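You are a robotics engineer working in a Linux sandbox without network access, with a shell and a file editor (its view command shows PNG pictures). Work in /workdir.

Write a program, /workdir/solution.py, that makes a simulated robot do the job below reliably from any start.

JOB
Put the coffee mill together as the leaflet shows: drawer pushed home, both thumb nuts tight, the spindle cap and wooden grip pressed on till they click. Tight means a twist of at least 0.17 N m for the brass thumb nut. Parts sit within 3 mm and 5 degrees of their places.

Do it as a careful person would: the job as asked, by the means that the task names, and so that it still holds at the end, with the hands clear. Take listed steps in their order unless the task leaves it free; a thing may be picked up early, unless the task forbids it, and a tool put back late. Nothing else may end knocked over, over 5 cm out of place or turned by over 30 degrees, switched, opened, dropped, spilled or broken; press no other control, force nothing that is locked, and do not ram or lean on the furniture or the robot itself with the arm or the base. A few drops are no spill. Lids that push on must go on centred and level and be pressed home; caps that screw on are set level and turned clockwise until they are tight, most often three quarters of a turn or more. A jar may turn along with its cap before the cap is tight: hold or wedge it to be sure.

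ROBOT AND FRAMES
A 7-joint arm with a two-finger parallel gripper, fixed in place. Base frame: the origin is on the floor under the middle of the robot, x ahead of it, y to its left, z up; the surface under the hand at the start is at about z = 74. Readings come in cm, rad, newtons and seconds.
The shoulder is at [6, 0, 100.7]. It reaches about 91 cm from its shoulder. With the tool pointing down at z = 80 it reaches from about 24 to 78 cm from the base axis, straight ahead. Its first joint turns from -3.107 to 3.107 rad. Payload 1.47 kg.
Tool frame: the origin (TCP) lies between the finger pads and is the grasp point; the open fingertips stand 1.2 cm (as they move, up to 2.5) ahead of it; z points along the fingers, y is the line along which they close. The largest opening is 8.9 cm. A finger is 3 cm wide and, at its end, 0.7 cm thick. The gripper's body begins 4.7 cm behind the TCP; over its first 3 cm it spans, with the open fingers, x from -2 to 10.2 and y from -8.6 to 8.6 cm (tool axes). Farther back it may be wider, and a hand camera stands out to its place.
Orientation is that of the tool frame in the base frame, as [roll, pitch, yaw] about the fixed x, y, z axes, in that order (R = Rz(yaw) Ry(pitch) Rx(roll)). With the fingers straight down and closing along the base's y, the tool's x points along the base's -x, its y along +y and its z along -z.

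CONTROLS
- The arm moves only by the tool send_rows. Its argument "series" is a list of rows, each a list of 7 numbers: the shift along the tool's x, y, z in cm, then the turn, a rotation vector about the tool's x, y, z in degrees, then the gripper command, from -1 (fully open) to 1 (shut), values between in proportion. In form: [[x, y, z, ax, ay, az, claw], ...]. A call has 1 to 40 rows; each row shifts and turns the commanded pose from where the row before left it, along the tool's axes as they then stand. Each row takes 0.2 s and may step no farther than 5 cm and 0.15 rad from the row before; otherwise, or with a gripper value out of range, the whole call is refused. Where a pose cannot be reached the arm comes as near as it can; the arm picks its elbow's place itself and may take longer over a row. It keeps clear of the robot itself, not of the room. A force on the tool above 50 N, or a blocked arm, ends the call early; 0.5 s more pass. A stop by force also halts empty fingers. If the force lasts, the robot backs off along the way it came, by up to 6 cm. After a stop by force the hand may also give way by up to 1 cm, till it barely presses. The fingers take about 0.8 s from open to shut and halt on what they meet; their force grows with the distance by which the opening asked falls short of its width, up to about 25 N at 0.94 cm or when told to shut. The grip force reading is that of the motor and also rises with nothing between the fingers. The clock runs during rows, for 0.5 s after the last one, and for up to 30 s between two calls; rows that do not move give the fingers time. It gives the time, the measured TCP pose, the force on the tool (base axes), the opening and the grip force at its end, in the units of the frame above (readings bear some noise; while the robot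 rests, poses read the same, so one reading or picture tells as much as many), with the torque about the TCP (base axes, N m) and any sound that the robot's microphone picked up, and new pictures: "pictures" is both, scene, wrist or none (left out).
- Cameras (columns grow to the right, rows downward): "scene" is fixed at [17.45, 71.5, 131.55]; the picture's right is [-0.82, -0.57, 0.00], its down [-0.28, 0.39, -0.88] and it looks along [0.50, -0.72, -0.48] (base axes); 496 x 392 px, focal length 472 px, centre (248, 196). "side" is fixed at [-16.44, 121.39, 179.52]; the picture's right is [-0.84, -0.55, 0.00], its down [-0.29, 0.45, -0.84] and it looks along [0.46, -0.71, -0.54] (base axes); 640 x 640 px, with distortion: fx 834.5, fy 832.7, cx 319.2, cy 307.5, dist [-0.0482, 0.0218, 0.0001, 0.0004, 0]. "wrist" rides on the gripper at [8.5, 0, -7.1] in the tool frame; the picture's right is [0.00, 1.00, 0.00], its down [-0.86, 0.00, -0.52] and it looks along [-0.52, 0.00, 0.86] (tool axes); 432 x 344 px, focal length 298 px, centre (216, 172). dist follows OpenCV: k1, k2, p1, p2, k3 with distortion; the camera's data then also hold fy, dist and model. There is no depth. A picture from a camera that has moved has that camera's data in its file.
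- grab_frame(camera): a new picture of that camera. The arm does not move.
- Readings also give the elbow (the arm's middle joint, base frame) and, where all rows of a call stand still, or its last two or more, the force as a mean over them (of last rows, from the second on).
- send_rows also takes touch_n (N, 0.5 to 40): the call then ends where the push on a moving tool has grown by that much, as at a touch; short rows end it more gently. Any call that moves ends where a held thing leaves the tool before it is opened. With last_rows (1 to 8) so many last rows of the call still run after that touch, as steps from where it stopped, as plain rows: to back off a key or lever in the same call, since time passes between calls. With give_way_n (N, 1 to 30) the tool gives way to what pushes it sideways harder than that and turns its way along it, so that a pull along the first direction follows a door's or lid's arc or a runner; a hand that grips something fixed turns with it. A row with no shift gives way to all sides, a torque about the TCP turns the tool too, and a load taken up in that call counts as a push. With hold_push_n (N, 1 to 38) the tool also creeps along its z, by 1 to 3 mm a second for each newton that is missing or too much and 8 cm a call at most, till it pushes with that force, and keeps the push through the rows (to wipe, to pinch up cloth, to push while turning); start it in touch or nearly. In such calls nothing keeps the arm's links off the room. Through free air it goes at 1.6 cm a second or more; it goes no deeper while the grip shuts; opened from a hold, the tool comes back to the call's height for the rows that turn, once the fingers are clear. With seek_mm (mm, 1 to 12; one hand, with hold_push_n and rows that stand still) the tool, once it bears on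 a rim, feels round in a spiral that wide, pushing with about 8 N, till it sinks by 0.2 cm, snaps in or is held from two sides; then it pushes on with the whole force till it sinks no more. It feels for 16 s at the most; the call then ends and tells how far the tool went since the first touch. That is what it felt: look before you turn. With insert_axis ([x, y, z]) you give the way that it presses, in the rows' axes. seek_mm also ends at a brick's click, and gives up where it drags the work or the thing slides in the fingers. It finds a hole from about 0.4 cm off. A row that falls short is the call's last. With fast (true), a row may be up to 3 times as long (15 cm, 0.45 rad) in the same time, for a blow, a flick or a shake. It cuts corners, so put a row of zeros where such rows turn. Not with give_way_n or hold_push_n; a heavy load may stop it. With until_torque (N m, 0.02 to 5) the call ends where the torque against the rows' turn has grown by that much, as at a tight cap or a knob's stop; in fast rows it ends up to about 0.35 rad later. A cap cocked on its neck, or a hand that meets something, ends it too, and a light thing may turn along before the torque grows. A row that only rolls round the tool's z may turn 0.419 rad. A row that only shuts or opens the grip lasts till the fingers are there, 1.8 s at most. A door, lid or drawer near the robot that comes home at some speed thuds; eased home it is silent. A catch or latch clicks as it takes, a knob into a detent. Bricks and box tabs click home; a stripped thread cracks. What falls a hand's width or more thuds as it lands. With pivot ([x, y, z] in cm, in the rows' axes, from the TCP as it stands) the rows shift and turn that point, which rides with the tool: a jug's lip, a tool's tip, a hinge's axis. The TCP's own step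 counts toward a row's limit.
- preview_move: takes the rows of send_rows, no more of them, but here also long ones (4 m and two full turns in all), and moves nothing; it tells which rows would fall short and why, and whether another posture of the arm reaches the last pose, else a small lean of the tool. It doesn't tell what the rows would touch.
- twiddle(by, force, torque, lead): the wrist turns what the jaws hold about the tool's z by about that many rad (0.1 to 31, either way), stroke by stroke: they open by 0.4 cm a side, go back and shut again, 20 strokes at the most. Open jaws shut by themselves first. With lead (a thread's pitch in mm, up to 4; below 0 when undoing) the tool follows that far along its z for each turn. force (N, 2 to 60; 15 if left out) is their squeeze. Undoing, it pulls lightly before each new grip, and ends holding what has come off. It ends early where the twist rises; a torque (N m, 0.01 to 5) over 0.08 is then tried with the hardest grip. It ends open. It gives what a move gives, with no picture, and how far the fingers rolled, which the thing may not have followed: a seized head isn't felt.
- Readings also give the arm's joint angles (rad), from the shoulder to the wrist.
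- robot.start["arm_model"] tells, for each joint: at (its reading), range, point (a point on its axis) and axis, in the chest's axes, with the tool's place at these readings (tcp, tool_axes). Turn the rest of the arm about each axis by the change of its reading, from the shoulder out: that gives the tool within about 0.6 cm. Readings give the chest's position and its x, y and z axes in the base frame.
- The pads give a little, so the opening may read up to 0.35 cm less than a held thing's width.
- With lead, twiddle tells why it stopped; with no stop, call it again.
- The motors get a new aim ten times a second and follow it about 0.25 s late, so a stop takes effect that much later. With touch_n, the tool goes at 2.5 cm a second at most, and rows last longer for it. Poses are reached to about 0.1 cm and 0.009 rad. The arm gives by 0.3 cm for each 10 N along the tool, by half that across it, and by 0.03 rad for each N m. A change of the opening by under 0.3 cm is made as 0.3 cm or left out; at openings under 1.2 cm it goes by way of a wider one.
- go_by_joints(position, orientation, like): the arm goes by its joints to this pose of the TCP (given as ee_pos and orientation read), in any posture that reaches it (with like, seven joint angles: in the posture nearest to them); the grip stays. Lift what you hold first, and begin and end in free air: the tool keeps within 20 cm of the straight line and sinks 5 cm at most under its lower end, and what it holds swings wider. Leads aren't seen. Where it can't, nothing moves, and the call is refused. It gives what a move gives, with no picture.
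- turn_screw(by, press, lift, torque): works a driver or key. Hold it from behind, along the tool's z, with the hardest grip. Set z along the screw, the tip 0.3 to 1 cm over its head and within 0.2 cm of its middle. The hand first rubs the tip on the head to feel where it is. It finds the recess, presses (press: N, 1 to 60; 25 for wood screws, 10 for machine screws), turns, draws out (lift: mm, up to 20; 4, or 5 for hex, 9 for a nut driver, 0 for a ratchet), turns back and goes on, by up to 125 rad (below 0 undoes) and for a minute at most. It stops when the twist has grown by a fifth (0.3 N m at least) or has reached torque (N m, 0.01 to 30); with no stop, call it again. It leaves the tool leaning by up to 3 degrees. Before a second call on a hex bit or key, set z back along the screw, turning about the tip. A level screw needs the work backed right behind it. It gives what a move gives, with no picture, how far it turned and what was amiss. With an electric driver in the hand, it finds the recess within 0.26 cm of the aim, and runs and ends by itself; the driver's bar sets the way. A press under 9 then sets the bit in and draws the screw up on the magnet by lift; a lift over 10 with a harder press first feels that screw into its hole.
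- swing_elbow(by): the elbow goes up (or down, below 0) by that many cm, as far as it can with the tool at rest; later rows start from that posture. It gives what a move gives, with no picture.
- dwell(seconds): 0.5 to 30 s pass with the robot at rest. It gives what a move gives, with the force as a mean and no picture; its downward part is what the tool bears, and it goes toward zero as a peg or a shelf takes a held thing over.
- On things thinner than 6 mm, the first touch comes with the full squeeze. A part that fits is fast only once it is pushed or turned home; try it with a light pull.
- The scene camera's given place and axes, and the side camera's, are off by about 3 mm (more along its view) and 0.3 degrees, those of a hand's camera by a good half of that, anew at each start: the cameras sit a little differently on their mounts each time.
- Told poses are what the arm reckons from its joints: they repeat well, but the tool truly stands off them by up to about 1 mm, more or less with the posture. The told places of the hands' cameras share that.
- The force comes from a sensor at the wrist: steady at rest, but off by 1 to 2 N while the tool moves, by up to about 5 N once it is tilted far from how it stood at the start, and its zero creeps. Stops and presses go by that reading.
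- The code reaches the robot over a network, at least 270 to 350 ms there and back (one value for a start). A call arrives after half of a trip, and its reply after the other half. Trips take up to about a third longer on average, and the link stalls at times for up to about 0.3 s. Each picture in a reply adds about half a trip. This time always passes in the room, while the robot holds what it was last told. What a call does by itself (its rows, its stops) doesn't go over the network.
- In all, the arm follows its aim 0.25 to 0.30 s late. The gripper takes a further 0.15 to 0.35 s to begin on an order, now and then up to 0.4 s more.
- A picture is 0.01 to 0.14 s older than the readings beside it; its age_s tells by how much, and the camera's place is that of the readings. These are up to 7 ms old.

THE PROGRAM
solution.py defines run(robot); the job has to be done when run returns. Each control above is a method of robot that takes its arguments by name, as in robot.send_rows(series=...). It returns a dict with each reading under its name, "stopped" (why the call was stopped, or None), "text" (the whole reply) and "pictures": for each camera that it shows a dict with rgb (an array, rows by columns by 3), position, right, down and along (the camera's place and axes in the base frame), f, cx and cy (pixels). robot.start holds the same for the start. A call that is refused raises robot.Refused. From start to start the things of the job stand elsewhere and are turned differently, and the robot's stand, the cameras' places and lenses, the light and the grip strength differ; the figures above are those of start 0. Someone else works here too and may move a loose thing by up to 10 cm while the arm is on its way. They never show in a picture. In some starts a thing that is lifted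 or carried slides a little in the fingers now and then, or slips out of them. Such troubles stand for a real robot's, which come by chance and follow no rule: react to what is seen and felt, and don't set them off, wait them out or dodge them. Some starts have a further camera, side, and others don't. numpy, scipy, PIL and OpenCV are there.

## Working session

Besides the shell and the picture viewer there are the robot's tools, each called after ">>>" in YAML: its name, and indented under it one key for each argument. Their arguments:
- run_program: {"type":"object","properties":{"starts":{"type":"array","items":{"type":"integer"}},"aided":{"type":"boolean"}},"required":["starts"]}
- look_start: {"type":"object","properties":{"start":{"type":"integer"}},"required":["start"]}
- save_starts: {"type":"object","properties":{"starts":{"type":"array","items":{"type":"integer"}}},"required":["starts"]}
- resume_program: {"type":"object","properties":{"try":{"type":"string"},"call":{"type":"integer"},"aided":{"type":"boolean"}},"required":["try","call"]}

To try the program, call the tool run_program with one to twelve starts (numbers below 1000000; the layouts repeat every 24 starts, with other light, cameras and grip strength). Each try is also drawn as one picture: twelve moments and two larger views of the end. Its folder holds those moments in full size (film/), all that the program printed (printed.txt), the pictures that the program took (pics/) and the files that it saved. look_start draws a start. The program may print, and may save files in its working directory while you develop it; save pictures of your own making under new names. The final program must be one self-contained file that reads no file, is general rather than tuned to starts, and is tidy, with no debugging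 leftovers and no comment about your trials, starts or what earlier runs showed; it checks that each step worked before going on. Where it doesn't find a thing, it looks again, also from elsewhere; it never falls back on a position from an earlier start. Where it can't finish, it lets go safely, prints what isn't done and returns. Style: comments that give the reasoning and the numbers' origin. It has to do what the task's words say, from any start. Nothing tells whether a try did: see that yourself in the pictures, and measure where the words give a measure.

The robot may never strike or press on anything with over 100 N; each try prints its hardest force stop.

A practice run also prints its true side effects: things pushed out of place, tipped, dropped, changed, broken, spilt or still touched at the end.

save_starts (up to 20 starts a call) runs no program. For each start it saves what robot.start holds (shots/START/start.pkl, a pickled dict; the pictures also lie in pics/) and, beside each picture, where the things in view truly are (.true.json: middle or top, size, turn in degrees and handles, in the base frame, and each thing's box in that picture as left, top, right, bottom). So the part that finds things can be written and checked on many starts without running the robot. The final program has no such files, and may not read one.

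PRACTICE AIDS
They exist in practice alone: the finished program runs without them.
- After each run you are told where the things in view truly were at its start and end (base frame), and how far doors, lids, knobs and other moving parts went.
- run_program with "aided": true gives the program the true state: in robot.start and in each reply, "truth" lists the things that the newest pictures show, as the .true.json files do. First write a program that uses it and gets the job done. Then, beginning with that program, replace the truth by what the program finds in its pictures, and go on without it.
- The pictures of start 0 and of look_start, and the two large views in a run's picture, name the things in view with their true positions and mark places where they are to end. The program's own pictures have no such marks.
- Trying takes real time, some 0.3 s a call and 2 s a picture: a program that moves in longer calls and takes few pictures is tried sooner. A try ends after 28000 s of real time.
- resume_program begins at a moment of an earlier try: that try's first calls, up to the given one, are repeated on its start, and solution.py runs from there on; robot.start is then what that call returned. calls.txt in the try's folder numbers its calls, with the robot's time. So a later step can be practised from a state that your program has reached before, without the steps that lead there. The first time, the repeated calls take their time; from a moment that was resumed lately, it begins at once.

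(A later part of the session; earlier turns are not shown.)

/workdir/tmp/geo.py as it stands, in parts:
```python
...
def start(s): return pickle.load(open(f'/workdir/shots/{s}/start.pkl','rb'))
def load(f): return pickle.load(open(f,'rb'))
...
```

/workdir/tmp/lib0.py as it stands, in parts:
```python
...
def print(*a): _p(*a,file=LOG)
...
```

```bash
cd /workdir; ls; ls tmp runs shots
```

```text
pics
runs
shots
solution.py
start0
tmp
runs:
003_start0
004_start13
005_start13
006_start13
007_start0
008_start0
009_start13
010_start13
011_start13
012_start13
013_start37
013_start61
013_start85
014_start37
015_start37
016_start37
017_start85
018_start85
019_start85
020_start85
021_start85
022_start85
023_start85
024_start85
025_start85
026_start85
027_start85
028_start85

shots:
0
1
10
11
12
13
14
15
16
17
18
19
2
20
21
22
23
24
25
26
27
3
4
48
49
5
50
51
6
7
8
9

tmp:
a.py
geo.py
kin.py
lib0.py
m0.png
m1.png
mo.py
mont.py
t1.py
t2.py
t3.py
t3a.py
tab.py
z.png
z2.png
```

```bash
cd /workdir; cat tmp/lib0.py; cat tmp/geo.py; cat tmp/mo.py
```

```text
import numpy as np, cv2, pickle, json
from scipy.spatial.transform import Rotation as Rot
np.set_printoptions(precision=2,suppress=True,linewidth=170)
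CAM_P=np.array([8.5,0,-7.1]); 
CAM_R=np.array([[0,1,0],[-0.856,0,-0.517],[-0.517,0,0.856]]).T
def rz(a): return Rot.from_euler('z',a,degrees=True).as_matrix()
def ry(a): return Rot.from_euler('y',a,degrees=True).as_matrix()
def rx(a): return Rot.from_euler('x',a,degrees=True).as_matrix()
def down(yaw=0,pitch=0):
    "camera side toward azimuth yaw; pitch>0 tilts the fingers toward the camera side"
    return rz(yaw)@ry(-pitch)@np.diag([1.,-1,-1])
def rodr(v): return cv2.Rodrigues(np.asarray(v,float))[0]
def logr(R): return Rot.from_matrix(R).as_rotvec()
LOG=open('log.txt','a',buffering=1)
_p=print
def print(*a): _p(*a,file=LOG)
class Arm:
    def __init__(s,robot):
        s.r=robot; s.take(robot.start); s.cp,s.cR=s.p,s.R; s.g=-1; s.n=0
        s.m={k:np.array(v) for k,v in pickle.load(open('/workdir/shots/0/start.pkl','rb'))['arm_model'].items()} if 'arm_model' not in robot.start else {k:np.array(v) for k,v in robot.start['arm_model'].items()}
    def fk(s,q):
        m=s.m;R=np.eye(3);t=np.zeros(3);P=[];A=[]
        for i in range(7):
            p=R@m['point'][i]+t;a=R@m['axis'][i];P.append(p);A.append(a)
            Q=rodr(a/np.linalg.norm(a)*(q[i]-m['at'][i]))
            R=Q@R;t=Q@(t-p)+p
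        x=R@m['tcp']+t;P=np.array(P);A=np.array(A)
        return x+[0,0,100.7],R@m['tool_axes'].T,np.vstack([np.cross(A,x-P).T/30,A.T])
    def ik(s,p,R):
        az=np.arctan2(p[1],p[0]-6); q=np.array([az,0.4,0,1.5,0,1.2,0.])
        x,Q,J=s.fk(q); q[6]=(np.arctan2((Q.T@R)[1,0],(Q.T@R)[0,0]))
        for i in range(100):
            x,Q,J=s.fk(q); e=np.r_[(p-x)/30,logr(R@Q.T)]
            if np.linalg.norm(e)<1e-4: break
            J[:,2]=0
            d=J.T@np.linalg.solve(J@J.T+1e-3*np.eye(6),e); q=q+d/max(1,np.abs(d).max()/0.3)
        q[6]=(q[6]+np.pi)%(2*np.pi)-np.pi
        return q,np.linalg.norm(e)<3e-3 and (q>s.m['range'][:,0]).all() and (q<s.m['range'][:,1]).all()
    def take(s,o):
        s.o=o; s.p=np.array(o['ee_pos'],float); s.R=Rot.from_euler('xyz',o['orientation']).as_matrix(); s.q=np.array(o['joint angles']); return o
    def rows(s,wps,step=4.0,turn=0.13):
        rows=[];p,R=s.cp,s.cR
        for (q,Q) in wps:
            q=np.array(q,float); Q=R if Q is None else Q
            rv=Rot.from_matrix(R.T@Q).as_rotvec()
            n=max(1,int(np.ceil(max(np.linalg.norm(q-p)/step,np.linalg.norm(rv)/turn))))
            d=(q-p)/n; dR=Rot.from_rotvec(rv/n).as_matrix()
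            for i in range(n):
                rows.append([*(R.T@d),*np.degrees(rv/n),s.g]); R=R@dR
            p=q
        return [[float(x) for x in r] for r in rows]
    def go(s,p,R=None,step=4.0,turn=0.13,**k):
        rows=s.rows([(p,R)],step,turn)
        while rows:
            o=s.take(s.r.send_rows(series=rows[:40],**k)); rows=rows[40:]
            if o['stopped']: break
        R=s.cR if R is None else R; p=np.array(p,float)
        if 'out of reach' in o['text']: print('SHORT',p,s.p); s.cp,s.cR=s.p,s.R; assert np.linalg.norm(p-s.p)<3
        elif o['stopped'] and 'measured one' in o['stopped']: s.cp,s.cR=s.p,s.R
        elif o['stopped']:
            d=p-s.cp; s.cp=s.cp+d*((s.p-s.cp)@d)/(d@d+1e-9); s.cR=s.R if np.linalg.norm(logr(R.T@s.cR))>.01 else R
        else:
            s.cp,s.cR=p,R
            if np.linalg.norm(o['contact_force'])<2.5: s.cp=p+.3*(s.p-p); s.cR=rodr(.3*logr(s.R@R.T))@R
        return o
    def jump(s,p,R):
        q,ok=s.ik(np.array(p,float),R)
        if not ok: print('no ik',p); return None
        o=s.take(s.r.go_by_joints(position=[float(x) for x in p],orientation=[float(x) for x in Rot.from_matrix(R).as_euler('xyz')],like=[float(x) for x in q])); s.cp,s.cR=s.p,s.R; return o
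    def grip(s,g):
        s.g=g; return s.take(s.r.send_rows(series=[[0,0,0,0,0,0,g]]))
    def look(s,name=None,cam='wrist'):
        o=s.r.grab_frame(camera=cam)
        if name:
            c=o['pictures'][cam]; c['truth']=o.get('truth'); c['p']=s.p; c['R']=s.R; c['opening']=s.o['opening']
            pickle.dump(c,open(name+'.pkl','wb')); cv2.imwrite(name+'.png',c['rgb'][...,::-1])
        return o
    def viewpose(s,target,dist,R):
        a=R@CAM_R[:,2]; c=np.array(target)-dist*a
        return c-R@CAM_P
    def show(s,t=''):
        o=s.o; print(t,'t',o['t'],'p',s.p,'rpy',np.degrees(o['orientation']),'F',o['contact_force'],'M',o['moment'],'open',o['opening'],o['gripper_force'],(o['stopped'] or '')[:75], [l for l in o['text'].split('\n') if not l.startswith(('stopped','t:','ee_','orient','contact','moment','opening','gripper_f','joint','elbow','chest'))])

def G(w): return float(np.clip(1-2*w/8.89,-1,1))
def tip(w): return np.interp(w,[0,1.1,2.2,3.6,5.3,7.07,8.89],[2.47,2.54,2.57,2.45,2.25,1.87,1.25])
import numpy as np, pickle, cv2, json
def ray(c,u,v):
    fy=c.get('fy',c['f'])
    x,y=(u-c['cx'])/c['f'],(v-c['cy'])/fy
    if 'dist' in c:
        K=np.array([[c['f'],0,c['cx']],[0,fy,c['cy']],[0,0,1]])
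        x,y=cv2.undistortPoints(np.array([[[u,v]]],float),K,np.array(c['dist'],float))[0,0]
    d=x*np.array(c['right'])+y*np.array(c['down'])+np.array(c['along'])
    return np.array(c['position']),d/np.linalg.norm(d)
def tri(rays):
    A=np.zeros((3,3));b=np.zeros(3)
    for o,d in rays:
        M=np.eye(3)-np.outer(d,d);A+=M;b+=M@o
    return np.linalg.solve(A,b)
def onz(c,u,v,z):
    o,d=ray(c,u,v);return o+d*(z-o[2])/d[2]
def start(s): return pickle.load(open(f'/workdir/shots/{s}/start.pkl','rb'))
def load(f): return pickle.load(open(f,'rb'))
def proj(c,P):
    d=np.asarray(P,float)-c['position'];z=d@c['along']
    return np.stack([c['cx']+c['f']*(d@c['right'])/z,c['cy']+c['f']*(d@c['down'])/z],-1)
def rect(c,o,eu,ev,ur,vr,s=60,gamma=1.0,grid=True,tick=1.0):
    "plane picture: u to the right, v upward"
    u=np.arange(ur[0],ur[1],1/s);v=np.arange(vr[1],vr[0],-1/s)
    P=np.array(o,float)+u[None,:,None]*np.array(eu,float)+v[:,None,None]*np.array(ev,float)
    q=proj(c,P).astype(np.float32)-0.5
    im=cv2.remap(c['rgb'][...,::-1],q[...,0],q[...,1],cv2.INTER_CUBIC)
    im=(255*(im/255.)**gamma).astype(np.uint8)
    if grid:
        ov=im.copy()
        for a in np.arange(np.ceil(ur[0]/tick),ur[1]/tick)*tick:
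            x=int(round((a-ur[0])*s));cv2.line(ov,(x,0),(x,im.shape[0]),(255,255,0),1);cv2.putText(im,f'{a:g}',(x+1,10),0,.35,(0,0,255),1)
        for a in np.arange(np.ceil(vr[0]/tick),vr[1]/tick)*tick:
            y=int(round((vr[1]-a)*s));cv2.line(ov,(0,y),(im.shape[1],y),(255,255,0),1);cv2.putText(im,f'{a:g}',(1,y-2),0,.35,(0,0,255),1)
        im=cv2.addWeighted(ov,.3,im,.7,0)
    return im
def side(c,xy,ur,vr,**k):
    d=np.r_[np.array(xy)-c['position'][:2],0];d/=np.linalg.norm(d)
    return rect(c,[*xy,0],np.cross(d,[0,0,1]),[0,0,1],ur,vr,**k)
def top(c,xyz,w,h=None,yaw=0,**k):
    h=h or w;a=np.radians(yaw)
    return rect(c,xyz,[np.sin(a),-np.cos(a),0],[np.cos(a),np.sin(a),0],(-w,w),(-h,h),**k)
def tile(ims,W=1900,out='/workdir/tmp/z.png'):
    rows=[[]];w=0
    for i in ims:
        if w+i.shape[1]>W and rows[-1]: rows.append([]);w=0
        rows[-1].append(i);w+=i.shape[1]+4
    R=[]
    for r in rows:
        h=max(i.shape[0] for i in r)
        R.append(np.hstack([cv2.copyMakeBorder(i,0,h-i.shape[0]+4,0,4,0) for i in r]))
    w=max(i.shape[1] for i in R)
    cv2.imwrite(out,np.vstack([cv2.copyMakeBorder(i,0,0,0,w-i.shape[1],0) for i in R]))
def circ(c,im,ctr,r,col,k,R=np.eye(3)):
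    a=np.linspace(0,2*np.pi,60);P=np.array(ctr)+r*(np.outer(np.cos(a),R[:,0])+np.outer(np.sin(a),R[:,1]))
    cv2.polylines(im,[(proj(c,P)*k*16-8).astype(np.int32)],True,col,1,cv2.LINE_AA,4)
def big(c,k,gamma=.6):
    return cv2.resize((255*(c['rgb'][...,::-1]/255.)**gamma).astype(np.uint8),None,fx=k,fy=k,interpolation=cv2.INTER_CUBIC)
import cv2,numpy as np,sys
# usage: mo.py out cols scale rot files...
out,cols,sc,rot=sys.argv[1],int(sys.argv[2]),float(sys.argv[3]),int(sys.argv[4])
ims=[]
for f in sys.argv[5:]:
    im=cv2.imread(f)
    if rot: im=cv2.rotate(im,cv2.ROTATE_180)
    im=cv2.resize(im,None,fx=sc,fy=sc,interpolation=cv2.INTER_CUBIC if sc>1 else cv2.INTER_AREA)
    cv2.putText(im,f.split('/')[-1][:-4],(3,14),0,0.5,(0,0,255),1)
    ims.append(im)
h=max(i.shape[0] for i in ims);w=max(i.shape[1] for i in ims)
ims=[cv2.copyMakeBorder(i,0,h-i.shape[0],0,w-i.shape[1],0) for i in ims]
while len(ims)%cols: ims.append(np.zeros_like(ims[0]))
cv2.imwrite(out,np.vstack([np.hstack(ims[i:i+cols]) for i in range(0,len(ims),cols)]))
```

View /workdir/start0/pics/000_scene.png

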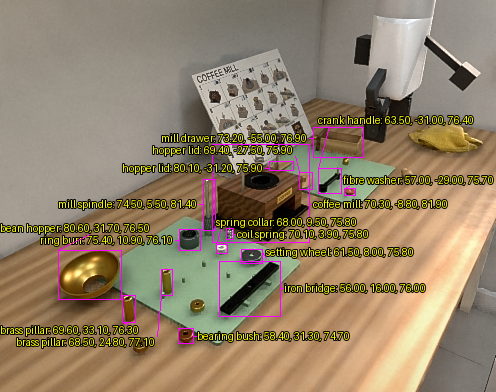

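View /workdir/start0/pics/000_side.png

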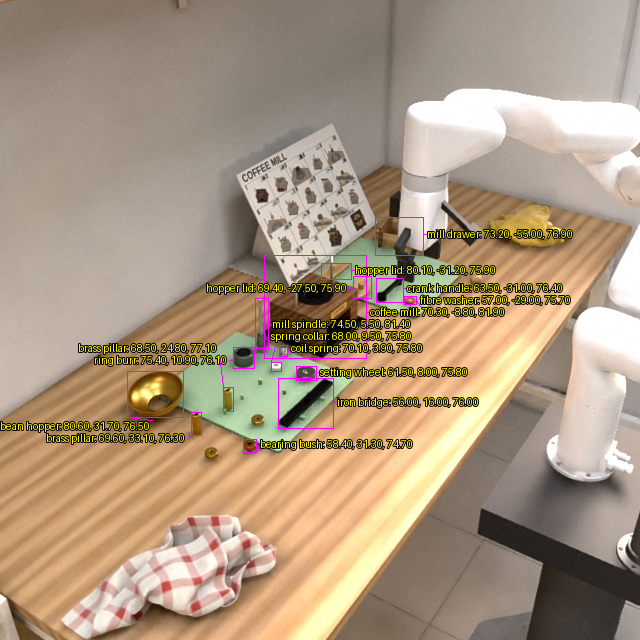

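```bash
cd /workdir; cat tmp/t3a.py; cat tmp/t3.py; ls runs/004_start13 runs/005_start13; python3 -c "
import pickle
s=pickle.load(open('shots/0/start.pkl','rb'))
print(s.keys()); print(s['arm_model'])
"; ls shots/0 shots/0/pics; cat shots/0/pics/*scene.true.json | head -c 3000
```

```text
def G(w): return float(np.clip(1-2*w/8.89,-1,1))
def tip(w): return np.interp(w,[0,1.1,2.2,3.6,5.3,7.07,8.89],[2.47,2.54,2.57,2.45,2.25,1.87,1.25])
def run(robot):
    A=Arm(robot)
    M=np.array([68.9,-6.4]); ex=rz(-93)[:2,0]; ey=rz(-93)[:2,1]
    def tr(name): print('   ',[(t['name'],t['centre'],t['yaw'],t['tilt']) for t in robot.grab_frame(camera='scene')['truth'] if name[:4] in t['name'] or 'spindle' in t['name'] or 'coffee' in t['name']])
    def move(p,R,hi=100):
        def inn(p,z):
            r=np.linalg.norm(p[:2]-np.array([6,0])); return [*(p[:2] if r<64 else [6,0]+(p[:2]-np.array([6,0]))*64/r),z]
        p=np.array(p,float)
        if A.cp[2]<hi-1: A.go(A.cp+[0,0,min(6,hi-A.cp[2])]); A.go(inn(A.cp,hi))
        ya=lambda R: np.degrees(np.arctan2(R[1,0],R[0,0]))
        if abs(ya(R)-ya(A.cR))>150: A.go((A.cp+inn(p,hi))/2,down((ya(R)+ya(A.cR))/2))
        A.go(inn(p,hi),R)
        if p[2]+6<hi: A.go(p+[0,0,6])
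        A.go(p,R)
    def held(w):
        if abs(A.o['opening']-w)>.15: A.show('LOST'); raise SystemExit
    def pick(name,pt,R,w,pre=1.2):
        A.g=G(w+pre); p=np.array(pt)-R[:,2]*tip(w); move(p,R); A.grip(1); A.show(name+' grip'); A.look(name+'_g'); A.go(p+[0,0,2],step=1); A.show('lift'); held(w)
    def put(name,pt,R,w,up,F=4,hi=101,n=2):
        p=np.array(pt)-R[:,2]*tip(w); move(p+[0,0,up+.4],R,hi); A.look(name+'_a'); held(w)
        for i in range(n):
            A.go(p-[0,0,.5],step=.15,touch_n=F); A.show(f'  above seat {A.p[2]-p[2]:.2f}')
            if A.p[2]-p[2]<.15: break
        A.look(name+'_b')
    def leave(name,w,pre=1.0):
        A.grip(G(w+pre)); A.go([*A.cp[:2],max(99,A.cp[2]+3)]); A.look(name+'_c'); tr(name)
    def p2():
        u=rz(-24)[:,0]; c=np.array([66.9,17.7,75.6])
        pick('pillar',c-1.6*u+[0,0,.5],down(-24,50),1.6)
        put('pillar',np.r_[M+6.8*ex,83+2.35+1.6]+.5*rz(-93)[:,0],down(-93,-40),1.6,6.9,hi=103); leave('pillar',1.6)
    def bridge():
        pick('bridge',[51,21-3.6,75.5],down(90),2.2)
        put('bridge',np.r_[M+3.6*ex,87.6],down(87),2.2,5.7); leave('bridge',2.2)
    def bush():
        pick('bush',[57,20,75.6],down(0),2.4)
        put('bush',np.r_[M,88.55],down(-3),2.4,5.7); leave('bush',2.4)
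    def nut(k):
        xy,s=[([56.4,40.6],1),([48.3,38.6],-1)][k]
        pick('nut',[*xy,74.4],down(0),2.5)
        put('nut',np.r_[M+6.8*s*ex,88.9],down(-3-90*s),2.5,1.4,n=1)
        o=A.take(robot.twiddle(by=25,lead=1.0,torque=.25,force=25)); A.show('twiddle'); A.cp,A.cR=A.p,A.R; A.look('nut_t')
    def p1():
        pick('pillar1',[73.3,6.6,77.0],down(-40),1.6,.8)
        put('pillar1',np.r_[M-6.8*ex,86.0],down(87),1.6,6.9); leave('pillar1',1.6)
    def p2():
        pick('pillar2',np.r_[70.6,38.7,76.8]+.4*rz(31)[:,0],down(31,25),1.6)
        put('pillar2',np.r_[M+6.8*ex,85.8]+.4*rz(-3)[:,0],down(-3,25),1.6,6.9); leave('pillar2',1.6)
    def hopper():
        def pose(c,z,az,lean=20):
            u=rz(az)[:,0]
            R=rodr(np.radians(lean)*np.cross([0,0,1],u))@down(az+90)
            tp=np.array([*c,z+4.2])+5.45*u+R[:,2]*1.3
            return tp-R[:,2]*tip(.4),R
        A.g=G(2.4); p,R=pose([72.3,27.8],74.8,200)
        A.go([*A.cp[:2],100]); A.go([60,10,100],down(-60))
        A.go([*p[:2],100],R); A.go(p-R[:,2]*4); A.go(p,step=1); A.grip(1); A.show('hopper grip')
        A.go(p+[0,0,3],step=1)
        A.go(p+[0,0,20]); p,R=pose(M,94.8,177); A.go(p,R); held(.68)
        p,R=pose(M,88,177); A.go(p,step=.5,touch_n=4); A.show('down')
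        p,R=pose(M,82.5,177); A.go(p,step=.2,touch_n=4); A.show('down')
        A.grip(G(2.0)); A.go(A.cp-R[:,2]*5); A.go(A.cp+[0,0,7]); A.look('hop6'); tr('bean')

def G(w): return float(np.clip(1-2*w/8.89,-1,1))
def tip(w): return np.interp(w,[0,1.1,2.2,3.6,5.3,7.07,8.89],[2.47,2.54,2.57,2.45,2.25,1.87,1.25])
def run(robot):
    A=Arm(robot)
    M=np.array([68.9,-6.4]); ex=rz(-93)[:2,0]; ey=rz(-93)[:2,1]
    def tr(name): print('   ',[(t['name'],t['centre'],t['yaw'],t['tilt']) for t in robot.grab_frame(camera='scene')['truth'] if name[:4] in t['name'] or 'spindle' in t['name'] or 'coffee' in t['name']])
    def move(p,R,hi=100):
        def inn(p,z):
            r=np.linalg.norm(p[:2]-np.array([6,0])); return [*(p[:2] if r<64 else [6,0]+(p[:2]-np.array([6,0]))*64/r),z]
        p=np.array(p,float)
        if A.cp[2]<hi-1: A.go(A.cp+[0,0,min(6,hi-A.cp[2])]); A.go(inn(A.cp,hi))
        ya=lambda R: np.degrees(np.arctan2(R[1,0],R[0,0]))
        if abs(ya(R)-ya(A.cR))>150: A.go((A.cp+inn(p,hi))/2,down((ya(R)+ya(A.cR))/2))
        A.go(inn(p,hi),R)
        if p[2]+6<hi: A.go(p+[0,0,6])
        A.go(p,R)
    def held(w):
        if abs(A.o['opening']-w)>.15: A.show('LOST'); raise SystemExit
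    def pick(name,pt,R,w,pre=1.2):
        A.g=G(w+pre); p=np.array(pt)-R[:,2]*tip(w); move(p,R); A.grip(1); A.show(name+' grip'); A.look(name+'_g'); A.go(p+[0,0,2],step=1); A.show('lift'); held(w)
    def put(name,pt,R,w,up,F=4,hi=101,n=2):
        p=np.array(pt)-R[:,2]*tip(w); move(p+[0,0,up+.4],R,hi); A.look(name+'_a'); held(w)
        for i in range(n):
            A.go(p-[0,0,.5],step=.15,touch_n=F); A.show(f'  above seat {A.p[2]-p[2]:.2f}')
            if A.p[2]-p[2]<.15: break
        A.look(name+'_b')
    def leave(name,w,pre=1.0):
        A.grip(G(w+pre)); A.go([*A.cp[:2],max(99,A.cp[2]+3)]); A.look(name+'_c'); tr(name)
    def p2():
        u=rz(-24)[:,0]; c=np.array([66.9,17.7,75.6])
        pick('pillar',c-1.6*u+[0,0,.5],down(-24,50),1.6)
        put('pillar',np.r_[M+6.8*ex,83+2.35+1.6]+.5*rz(-93)[:,0],down(-93,-40),1.6,6.9,hi=103); leave('pillar',1.6)
    def bridge():
        pick('bridge',[51,21-3.6,75.5],down(90),2.2)
        put('bridge',np.r_[M+3.6*ex,87.6],down(87),2.2,5.7); leave('bridge',2.2)
    def bush():
        pick('bush',[57,20,75.6],down(0),2.4)
        put('bush',np.r_[M,88.55],down(-3),2.4,5.7); leave('bush',2.4)
    def nut(k):
        xy,s=[([56.4,40.6],1),([48.3,38.6],-1)][k]
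        pick('nut',[*xy,74.4],down(0),2.5)
        put('nut',np.r_[M+6.8*s*ex,88.9],down(-3-90*s),2.5,1.4,n=1)
        o=A.take(robot.twiddle(by=25,lead=1.0,torque=.25,force=25)); A.show('twiddle'); A.cp,A.cR=A.p,A.R; A.look('nut_t')
    def p1():
        pick('pillar1',[73.3,6.6,77.0],down(-40),1.6,.8)
        put('pillar1',np.r_[M-6.8*ex,86.0],down(87),1.6,6.9); leave('pillar1',1.6)
    def p2():
        pick('pillar2',np.r_[70.6,38.7,76.8]+.4*rz(31)[:,0],down(31,25),1.6)
        put('pillar2',np.r_[M+6.8*ex,85.8]+.4*rz(-3)[:,0],down(-3,25),1.6,6.9); leave('pillar2',1.6)
    def hopper():
        def pose(c,z,az,lean=20):
            u=rz(az)[:,0]
            R=rodr(np.radians(lean)*np.cross([0,0,1],u))@down(az+90)
            tp=np.array([*c,z+4.2])+5.45*u+R[:,2]*1.3
            return tp-R[:,2]*tip(.4),R
        A.g=G(2.4); p,R=pose([72.3,27.8],74.8,200)
        A.go([*A.cp[:2],100]); A.go([60,10,100],down(-60))
        A.go([*p[:2],100],R); A.go(p-R[:,2]*4); A.go(p,step=1); A.grip(1); A.show('hopper grip')
        A.go(p+[0,0,3],step=1)
        A.go(p+[0,0,20]); p,R=pose(M,94.8,177); A.go(p,R); held(.68)
        p,R=pose(M,88,177); A.go(p,step=.5,touch_n=4); A.show('down')
        p,R=pose(M,82.5,177); A.go(p,step=.2,touch_n=4); A.show('down')
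        A.grip(G(2.0)); A.go(A.cp-R[:,2]*5); A.go(A.cp+[0,0,7]); A.look('hop6'); tr('bean')
    A.jump([50,-20,100],down(0))
    c=np.array([70.7,-39.4,0]); f=rz(-5)[:,0]
    R=down(85)
    pick('dr',c-7.02*f+[0,0,77.0],R,.45,2); tr('drawer')
    A.go(A.cp+[0,0,5]); A.go([50,-35,88]); A.go([48,-20,88],down(0)); A.go([52,-6,88],down(-93)); tr('drawer')
    A.go([52,-6,77.5],step=.2,touch_n=4); A.show('down'); leave('drawer',.45,2)
    t=[t for t in robot.grab_frame(camera='scene')['truth'] if 'drawer' in t['name']][0]
    c=np.array([*t['centre'][:2],0]); f=rz(t['yaw']-90)[:,0]
    pick('dr2',c+4.55*f+[0,0,77.6],down(t['yaw']),1.0,2); tr('drawer')
    f=-np.r_[ey,0]; z=77.6+1.15+tip(1); m=np.r_[M,z]
    A.go(m+f*(6.6+11.3+.5+.7),down(-93)); A.look('in0'); tr('drawer')
    A.go(m+f*(6.6+3.5),step=.4,touch_n=5); A.show('in'); A.look('in1'); tr('drawer')
    A.grip(G(2)); A.go(A.cp+[0,0,4]); tr('drawer'); A.look('in2')
    A.g=1; m=np.r_[M,76.9+2.47]; A.go(m+f*16+[0,0,5],down(-3)); A.go(m+f*16); A.look('in3')
    for F in (3,6,10,15):
        A.go(m+f*9,step=.2,touch_n=F); A.show(f'push {F} {(A.p-m)@f:.2f}'); tr('drawer')
    A.go(A.cp+f*3); A.go(A.cp+[0,0,12]); A.look('in4')
runs/004_start13:
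c00_0_coffee_mill.pkl
c00_0_coffee_mill.png
c00_1_coffee_mill.pkl
c00_1_coffee_mill.png
c01_0_ring_burr.pkl
c01_0_ring_burr.png
c02_0_mill_spindle.pkl
c02_0_mill_spindle.png
c02_1_mill_spindle.pkl
c02_1_mill_spindle.png
c03_0_coil_spring.pkl
c03_0_coil_spring.png
c03_1_coil_spring.pkl
c03_1_coil_spring.png
c04_0_spring_collar.pkl
c04_0_spring_collar.png
c04_1_spring_collar.pkl
c04_1_spring_collar.png
c05_0_bean_hopper.pkl
c05_0_bean_hopper.png
c06_0_brass_pillar.pkl
c06_0_brass_pillar.png
c07_0_hopper_lid.pkl
c07_0_hopper_lid.png
c08_0_brass_pillar.pkl
c08_0_brass_pillar.png
c09_0_hopper_lid.pkl
c09_0_hopper_lid.png
c10_0_iron_bridge.pkl
c10_0_iron_bridge.png
c10_1_iron_bridge.pkl
c10_1_iron_bridge.png
c11_0_bearing_bush.pkl
c11_0_bearing_bush.png
c11_1_bearing_bush.pkl
c11_1_bearing_bush.png
c12_0_setting_wheel.pkl
c12_0_setting_wheel.png
c12_1_setting_wheel.pkl
c12_1_setting_wheel.png
c13_0_fibre_washer.pkl
c13_0_fibre_washer.png
c14_0_crank_handle.pkl
c14_0_crank_handle.png
c15_0_mill_drawer.pkl
c15_0_mill_drawer.png
calls.txt
film
film.png
pics
printed.txt
solution.py
sv00.pkl
sv00.png
sv01.pkl
sv01.png
sv02.pkl
sv02.png
sv03.pkl
sv03.png
sv04.pkl
sv04.png
sv05.pkl
sv05.png
sv06.pkl
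sv06.png
sv07.pkl
sv07.png
sv08.pkl
sv08.png
sv09.pkl
sv09.png
sv10.pkl
sv10.png
sv11.pkl
sv11.png

runs/005_start13:
calls.txt
film
film.png
l_bridge.pkl
l_bridge.png
l_bush.pkl
l_bush.png
l_cap.pkl
l_cap.png
l_crank.pkl
l_crank.png
l_crankhub.pkl
l_crankhub.png
l_drawer.pkl
l_drawer.png
l_grip.pkl
l_grip.png
l_grip2.pkl
l_grip2.png
l_hole.pkl
l_hole.png
l_hopper.pkl
l_hopper.png
l_lid.pkl
l_lid.png
l_mill.pkl
l_mill.png
l_millfront.pkl
l_millfront.png
l_nut.pkl
l_nut.png
l_spindle.pkl
l_spindle.png
l_spindletop.pkl
l_spindletop.png
l_studs.pkl
l_studs.png
l_washer.pkl
l_washer.png
leaf0.pkl
leaf0.png
leaf2.pkl
leaf2.png
leaf3.pkl
leaf3.png
pics
printed.txt
solution.py
dict_keys(['stopped', 'text', 't', 'ee_pos', 'orientation', 'contact_force', 'moment', 'opening', 'gripper_force', 'joint angles', 'elbow', 'chest position', 'chest axes', 'pictures', 'arm_model'])
{'at': [1.42611, -0.86656, -0.79238, 2.14187, -0.57701, 1.67133, -2.36195], 'range': [[-3.05433, 3.05433], [-2.02458, 2.05949], [-3.05433, 3.05433], [-0.05236, 3.15905], [-3.05433, 3.05433], [-1.65806, 3.10669], [-3.05433, 3.05433]], 'point': [[6.0, 0.0, 0.0], [6.0, 0.0, 0.0], [2.78, -22.1, 18.97], [6.82, -20.27, 21.78], [33.56, 0.23, 31.68], [33.56, 0.23, 31.68], [38.96, 5.58, 21.98]], 'axis': [[0.0, 0.0, 1.0], [-0.9896, 0.1441, 0.0], [-0.1098, -0.7542, 0.6474], [-0.6285, 0.5573, 0.5426], [0.7072, 0.6999, 0.1003], [-0.7034, 0.7108, -0.0002], [0.0001, -0.0002, -1.0]], 'slides': [False, False, False, False, False, False, False], 'tcp': [38.96, 5.58, 7.0], 'tool_axes': [[-1.0, -0.0006, -0.0001], [-0.0006, 1.0, -0.0002], [0.0001, -0.0002, -1.0]]}
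shots/0:
pics
start.pkl

shots/0/pics:
000_scene.json
000_scene.png
000_scene.true.json
000_side.json
000_side.png
000_side.true.json
000_wrist.json
000_wrist.png
000_wrist.true.json
{"time_s": 0.0, "things": [{"name": "coffee mill", "centre": [70.3, -8.8, 81.9], "size": [17.6, 16.0, 15.9], "yaw": -91.0, "tilt": 0, "foot_top_z": [74.0, 89.9], "box": [212, 144, 309, 242]}, {"name": "ring burr", "centre": [75.4, 10.9, 76.1], "size": [4.2, 4.2, 2.6], "yaw": 180.0, "tilt": 0, "foot_top_z": [74.8, 77.4], "box": [179, 229, 200, 250]}, {"name": "mill spindle", "centre": [74.5, 5.5, 81.4], "size": [2.6, 2.6, 13.3], "yaw": -90.0, "tilt": 0, "foot_top_z": [74.8, 88.1], "box": [203, 179, 215, 230]}, {"name": "coil spring", "centre": [70.1, 3.9, 75.8], "size": [1.6, 1.6, 2.0], "yaw": 165.0, "tilt": 0, "foot_top_z": [74.8, 76.8], "box": [226, 228, 233, 239]}, {"name": "spring collar", "centre": [68.0, 9.5, 75.8], "size": [2.2, 2.2, 0.8], "yaw": -90.0, "tilt": 0, "foot_top_z": [75.4, 76.2], "box": [216, 244, 227, 253]}, {"name": "bean hopper", "centre": [80.6, 31.7, 76.5], "size": [11.1, 11.1, 4.2], "yaw": -128.0, "tilt": 11, "foot_top_z": [73.1, 80.0], "box": [58, 250, 121, 299]}, {"name": "brass pillar", "centre": [69.6, 33.1, 76.3], "size": [1.6, 1.6, 4.7], "yaw": 31.0, "tilt": 0, "foot_top_z": [74.0, 78.7], "box": [122, 295, 135, 322]}, {"name": "hopper lid", "centre": [80.1, -31.2, 75.9], "size": [10.9, 4.4, 2.3], "yaw": -90.0, "tilt": 0, "foot_top_z": [74.8, 77.1], "box": [269, 161, 293, 170]}, {"name": "brass pillar", "centre": [68.5, 24.8, 77.1], "size": [1.6, 1.6, 4.7], "yaw": -10.0, "tilt": 0, "foot_top_z": [74.8, 79.5], "box": [161, 269, 172, 295]}, {"name": "hopper lid", "centre": [69.4, -27.5, 75.9], "size": [10.9, 4.4, 2.3], "yaw": 105.0, "tilt": 0, "foot_top_z": [74.8,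 77.1], "box": [299, 172, 312, 189]}, {"name": "iron bridge", "centre": [56.0, 16.0, 76.0], "size": [16.0, 2.2, 0.8], "yaw": -90.0, "tilt": 0, "foot_top_z": [75.6, 76.4], "box": [219, 261, 280, 316]}, {"name": "bearing bush", "centre": [58.4, 31.3, 74.7], "size": [2.4, 2.4, 1.5], "yaw": 79.0, "tilt": 0, "foot_top_z": [74.0, 75.5], "box": [178, 328, 193, 343]}, {"name": "setting wheel", "centre": [61.5, 8.0, 75.8], "size": [4.0, 4.0, 0.8], "yaw": -90.0, "tilt": 0, "foot_top_z": [75.4, 76.2], "box": [241, 249, 262, 263]}, {"name": "fibre washer", "centre": [57.0, -29.0, 75.7], "size": [2.8, 2.8, 0.4], "yaw": -90.0, "tilt": 0, "foot_top_z": [75.5, 75.9], "box": [344, 188, 355, 195]}, {"name": "crank handle", "centre": [63.5, -31.0, 76.4], "size": [10.5, 2.4, 3.2], "yaw": -90.0, "tilt": 0, "foot_top_z": [74.8, 78.0], "box": [318, 168, 341, 193]}, {"name": "mill drawer", "centre": [73.2, -55.0, 76.9], "size": [10.8, 14.5, 4.8], "yaw": 104.0, "tilt": 5, "foot_top_z": [73.9, 79.9], "box": [313, 127, 363, 157]}]}
```

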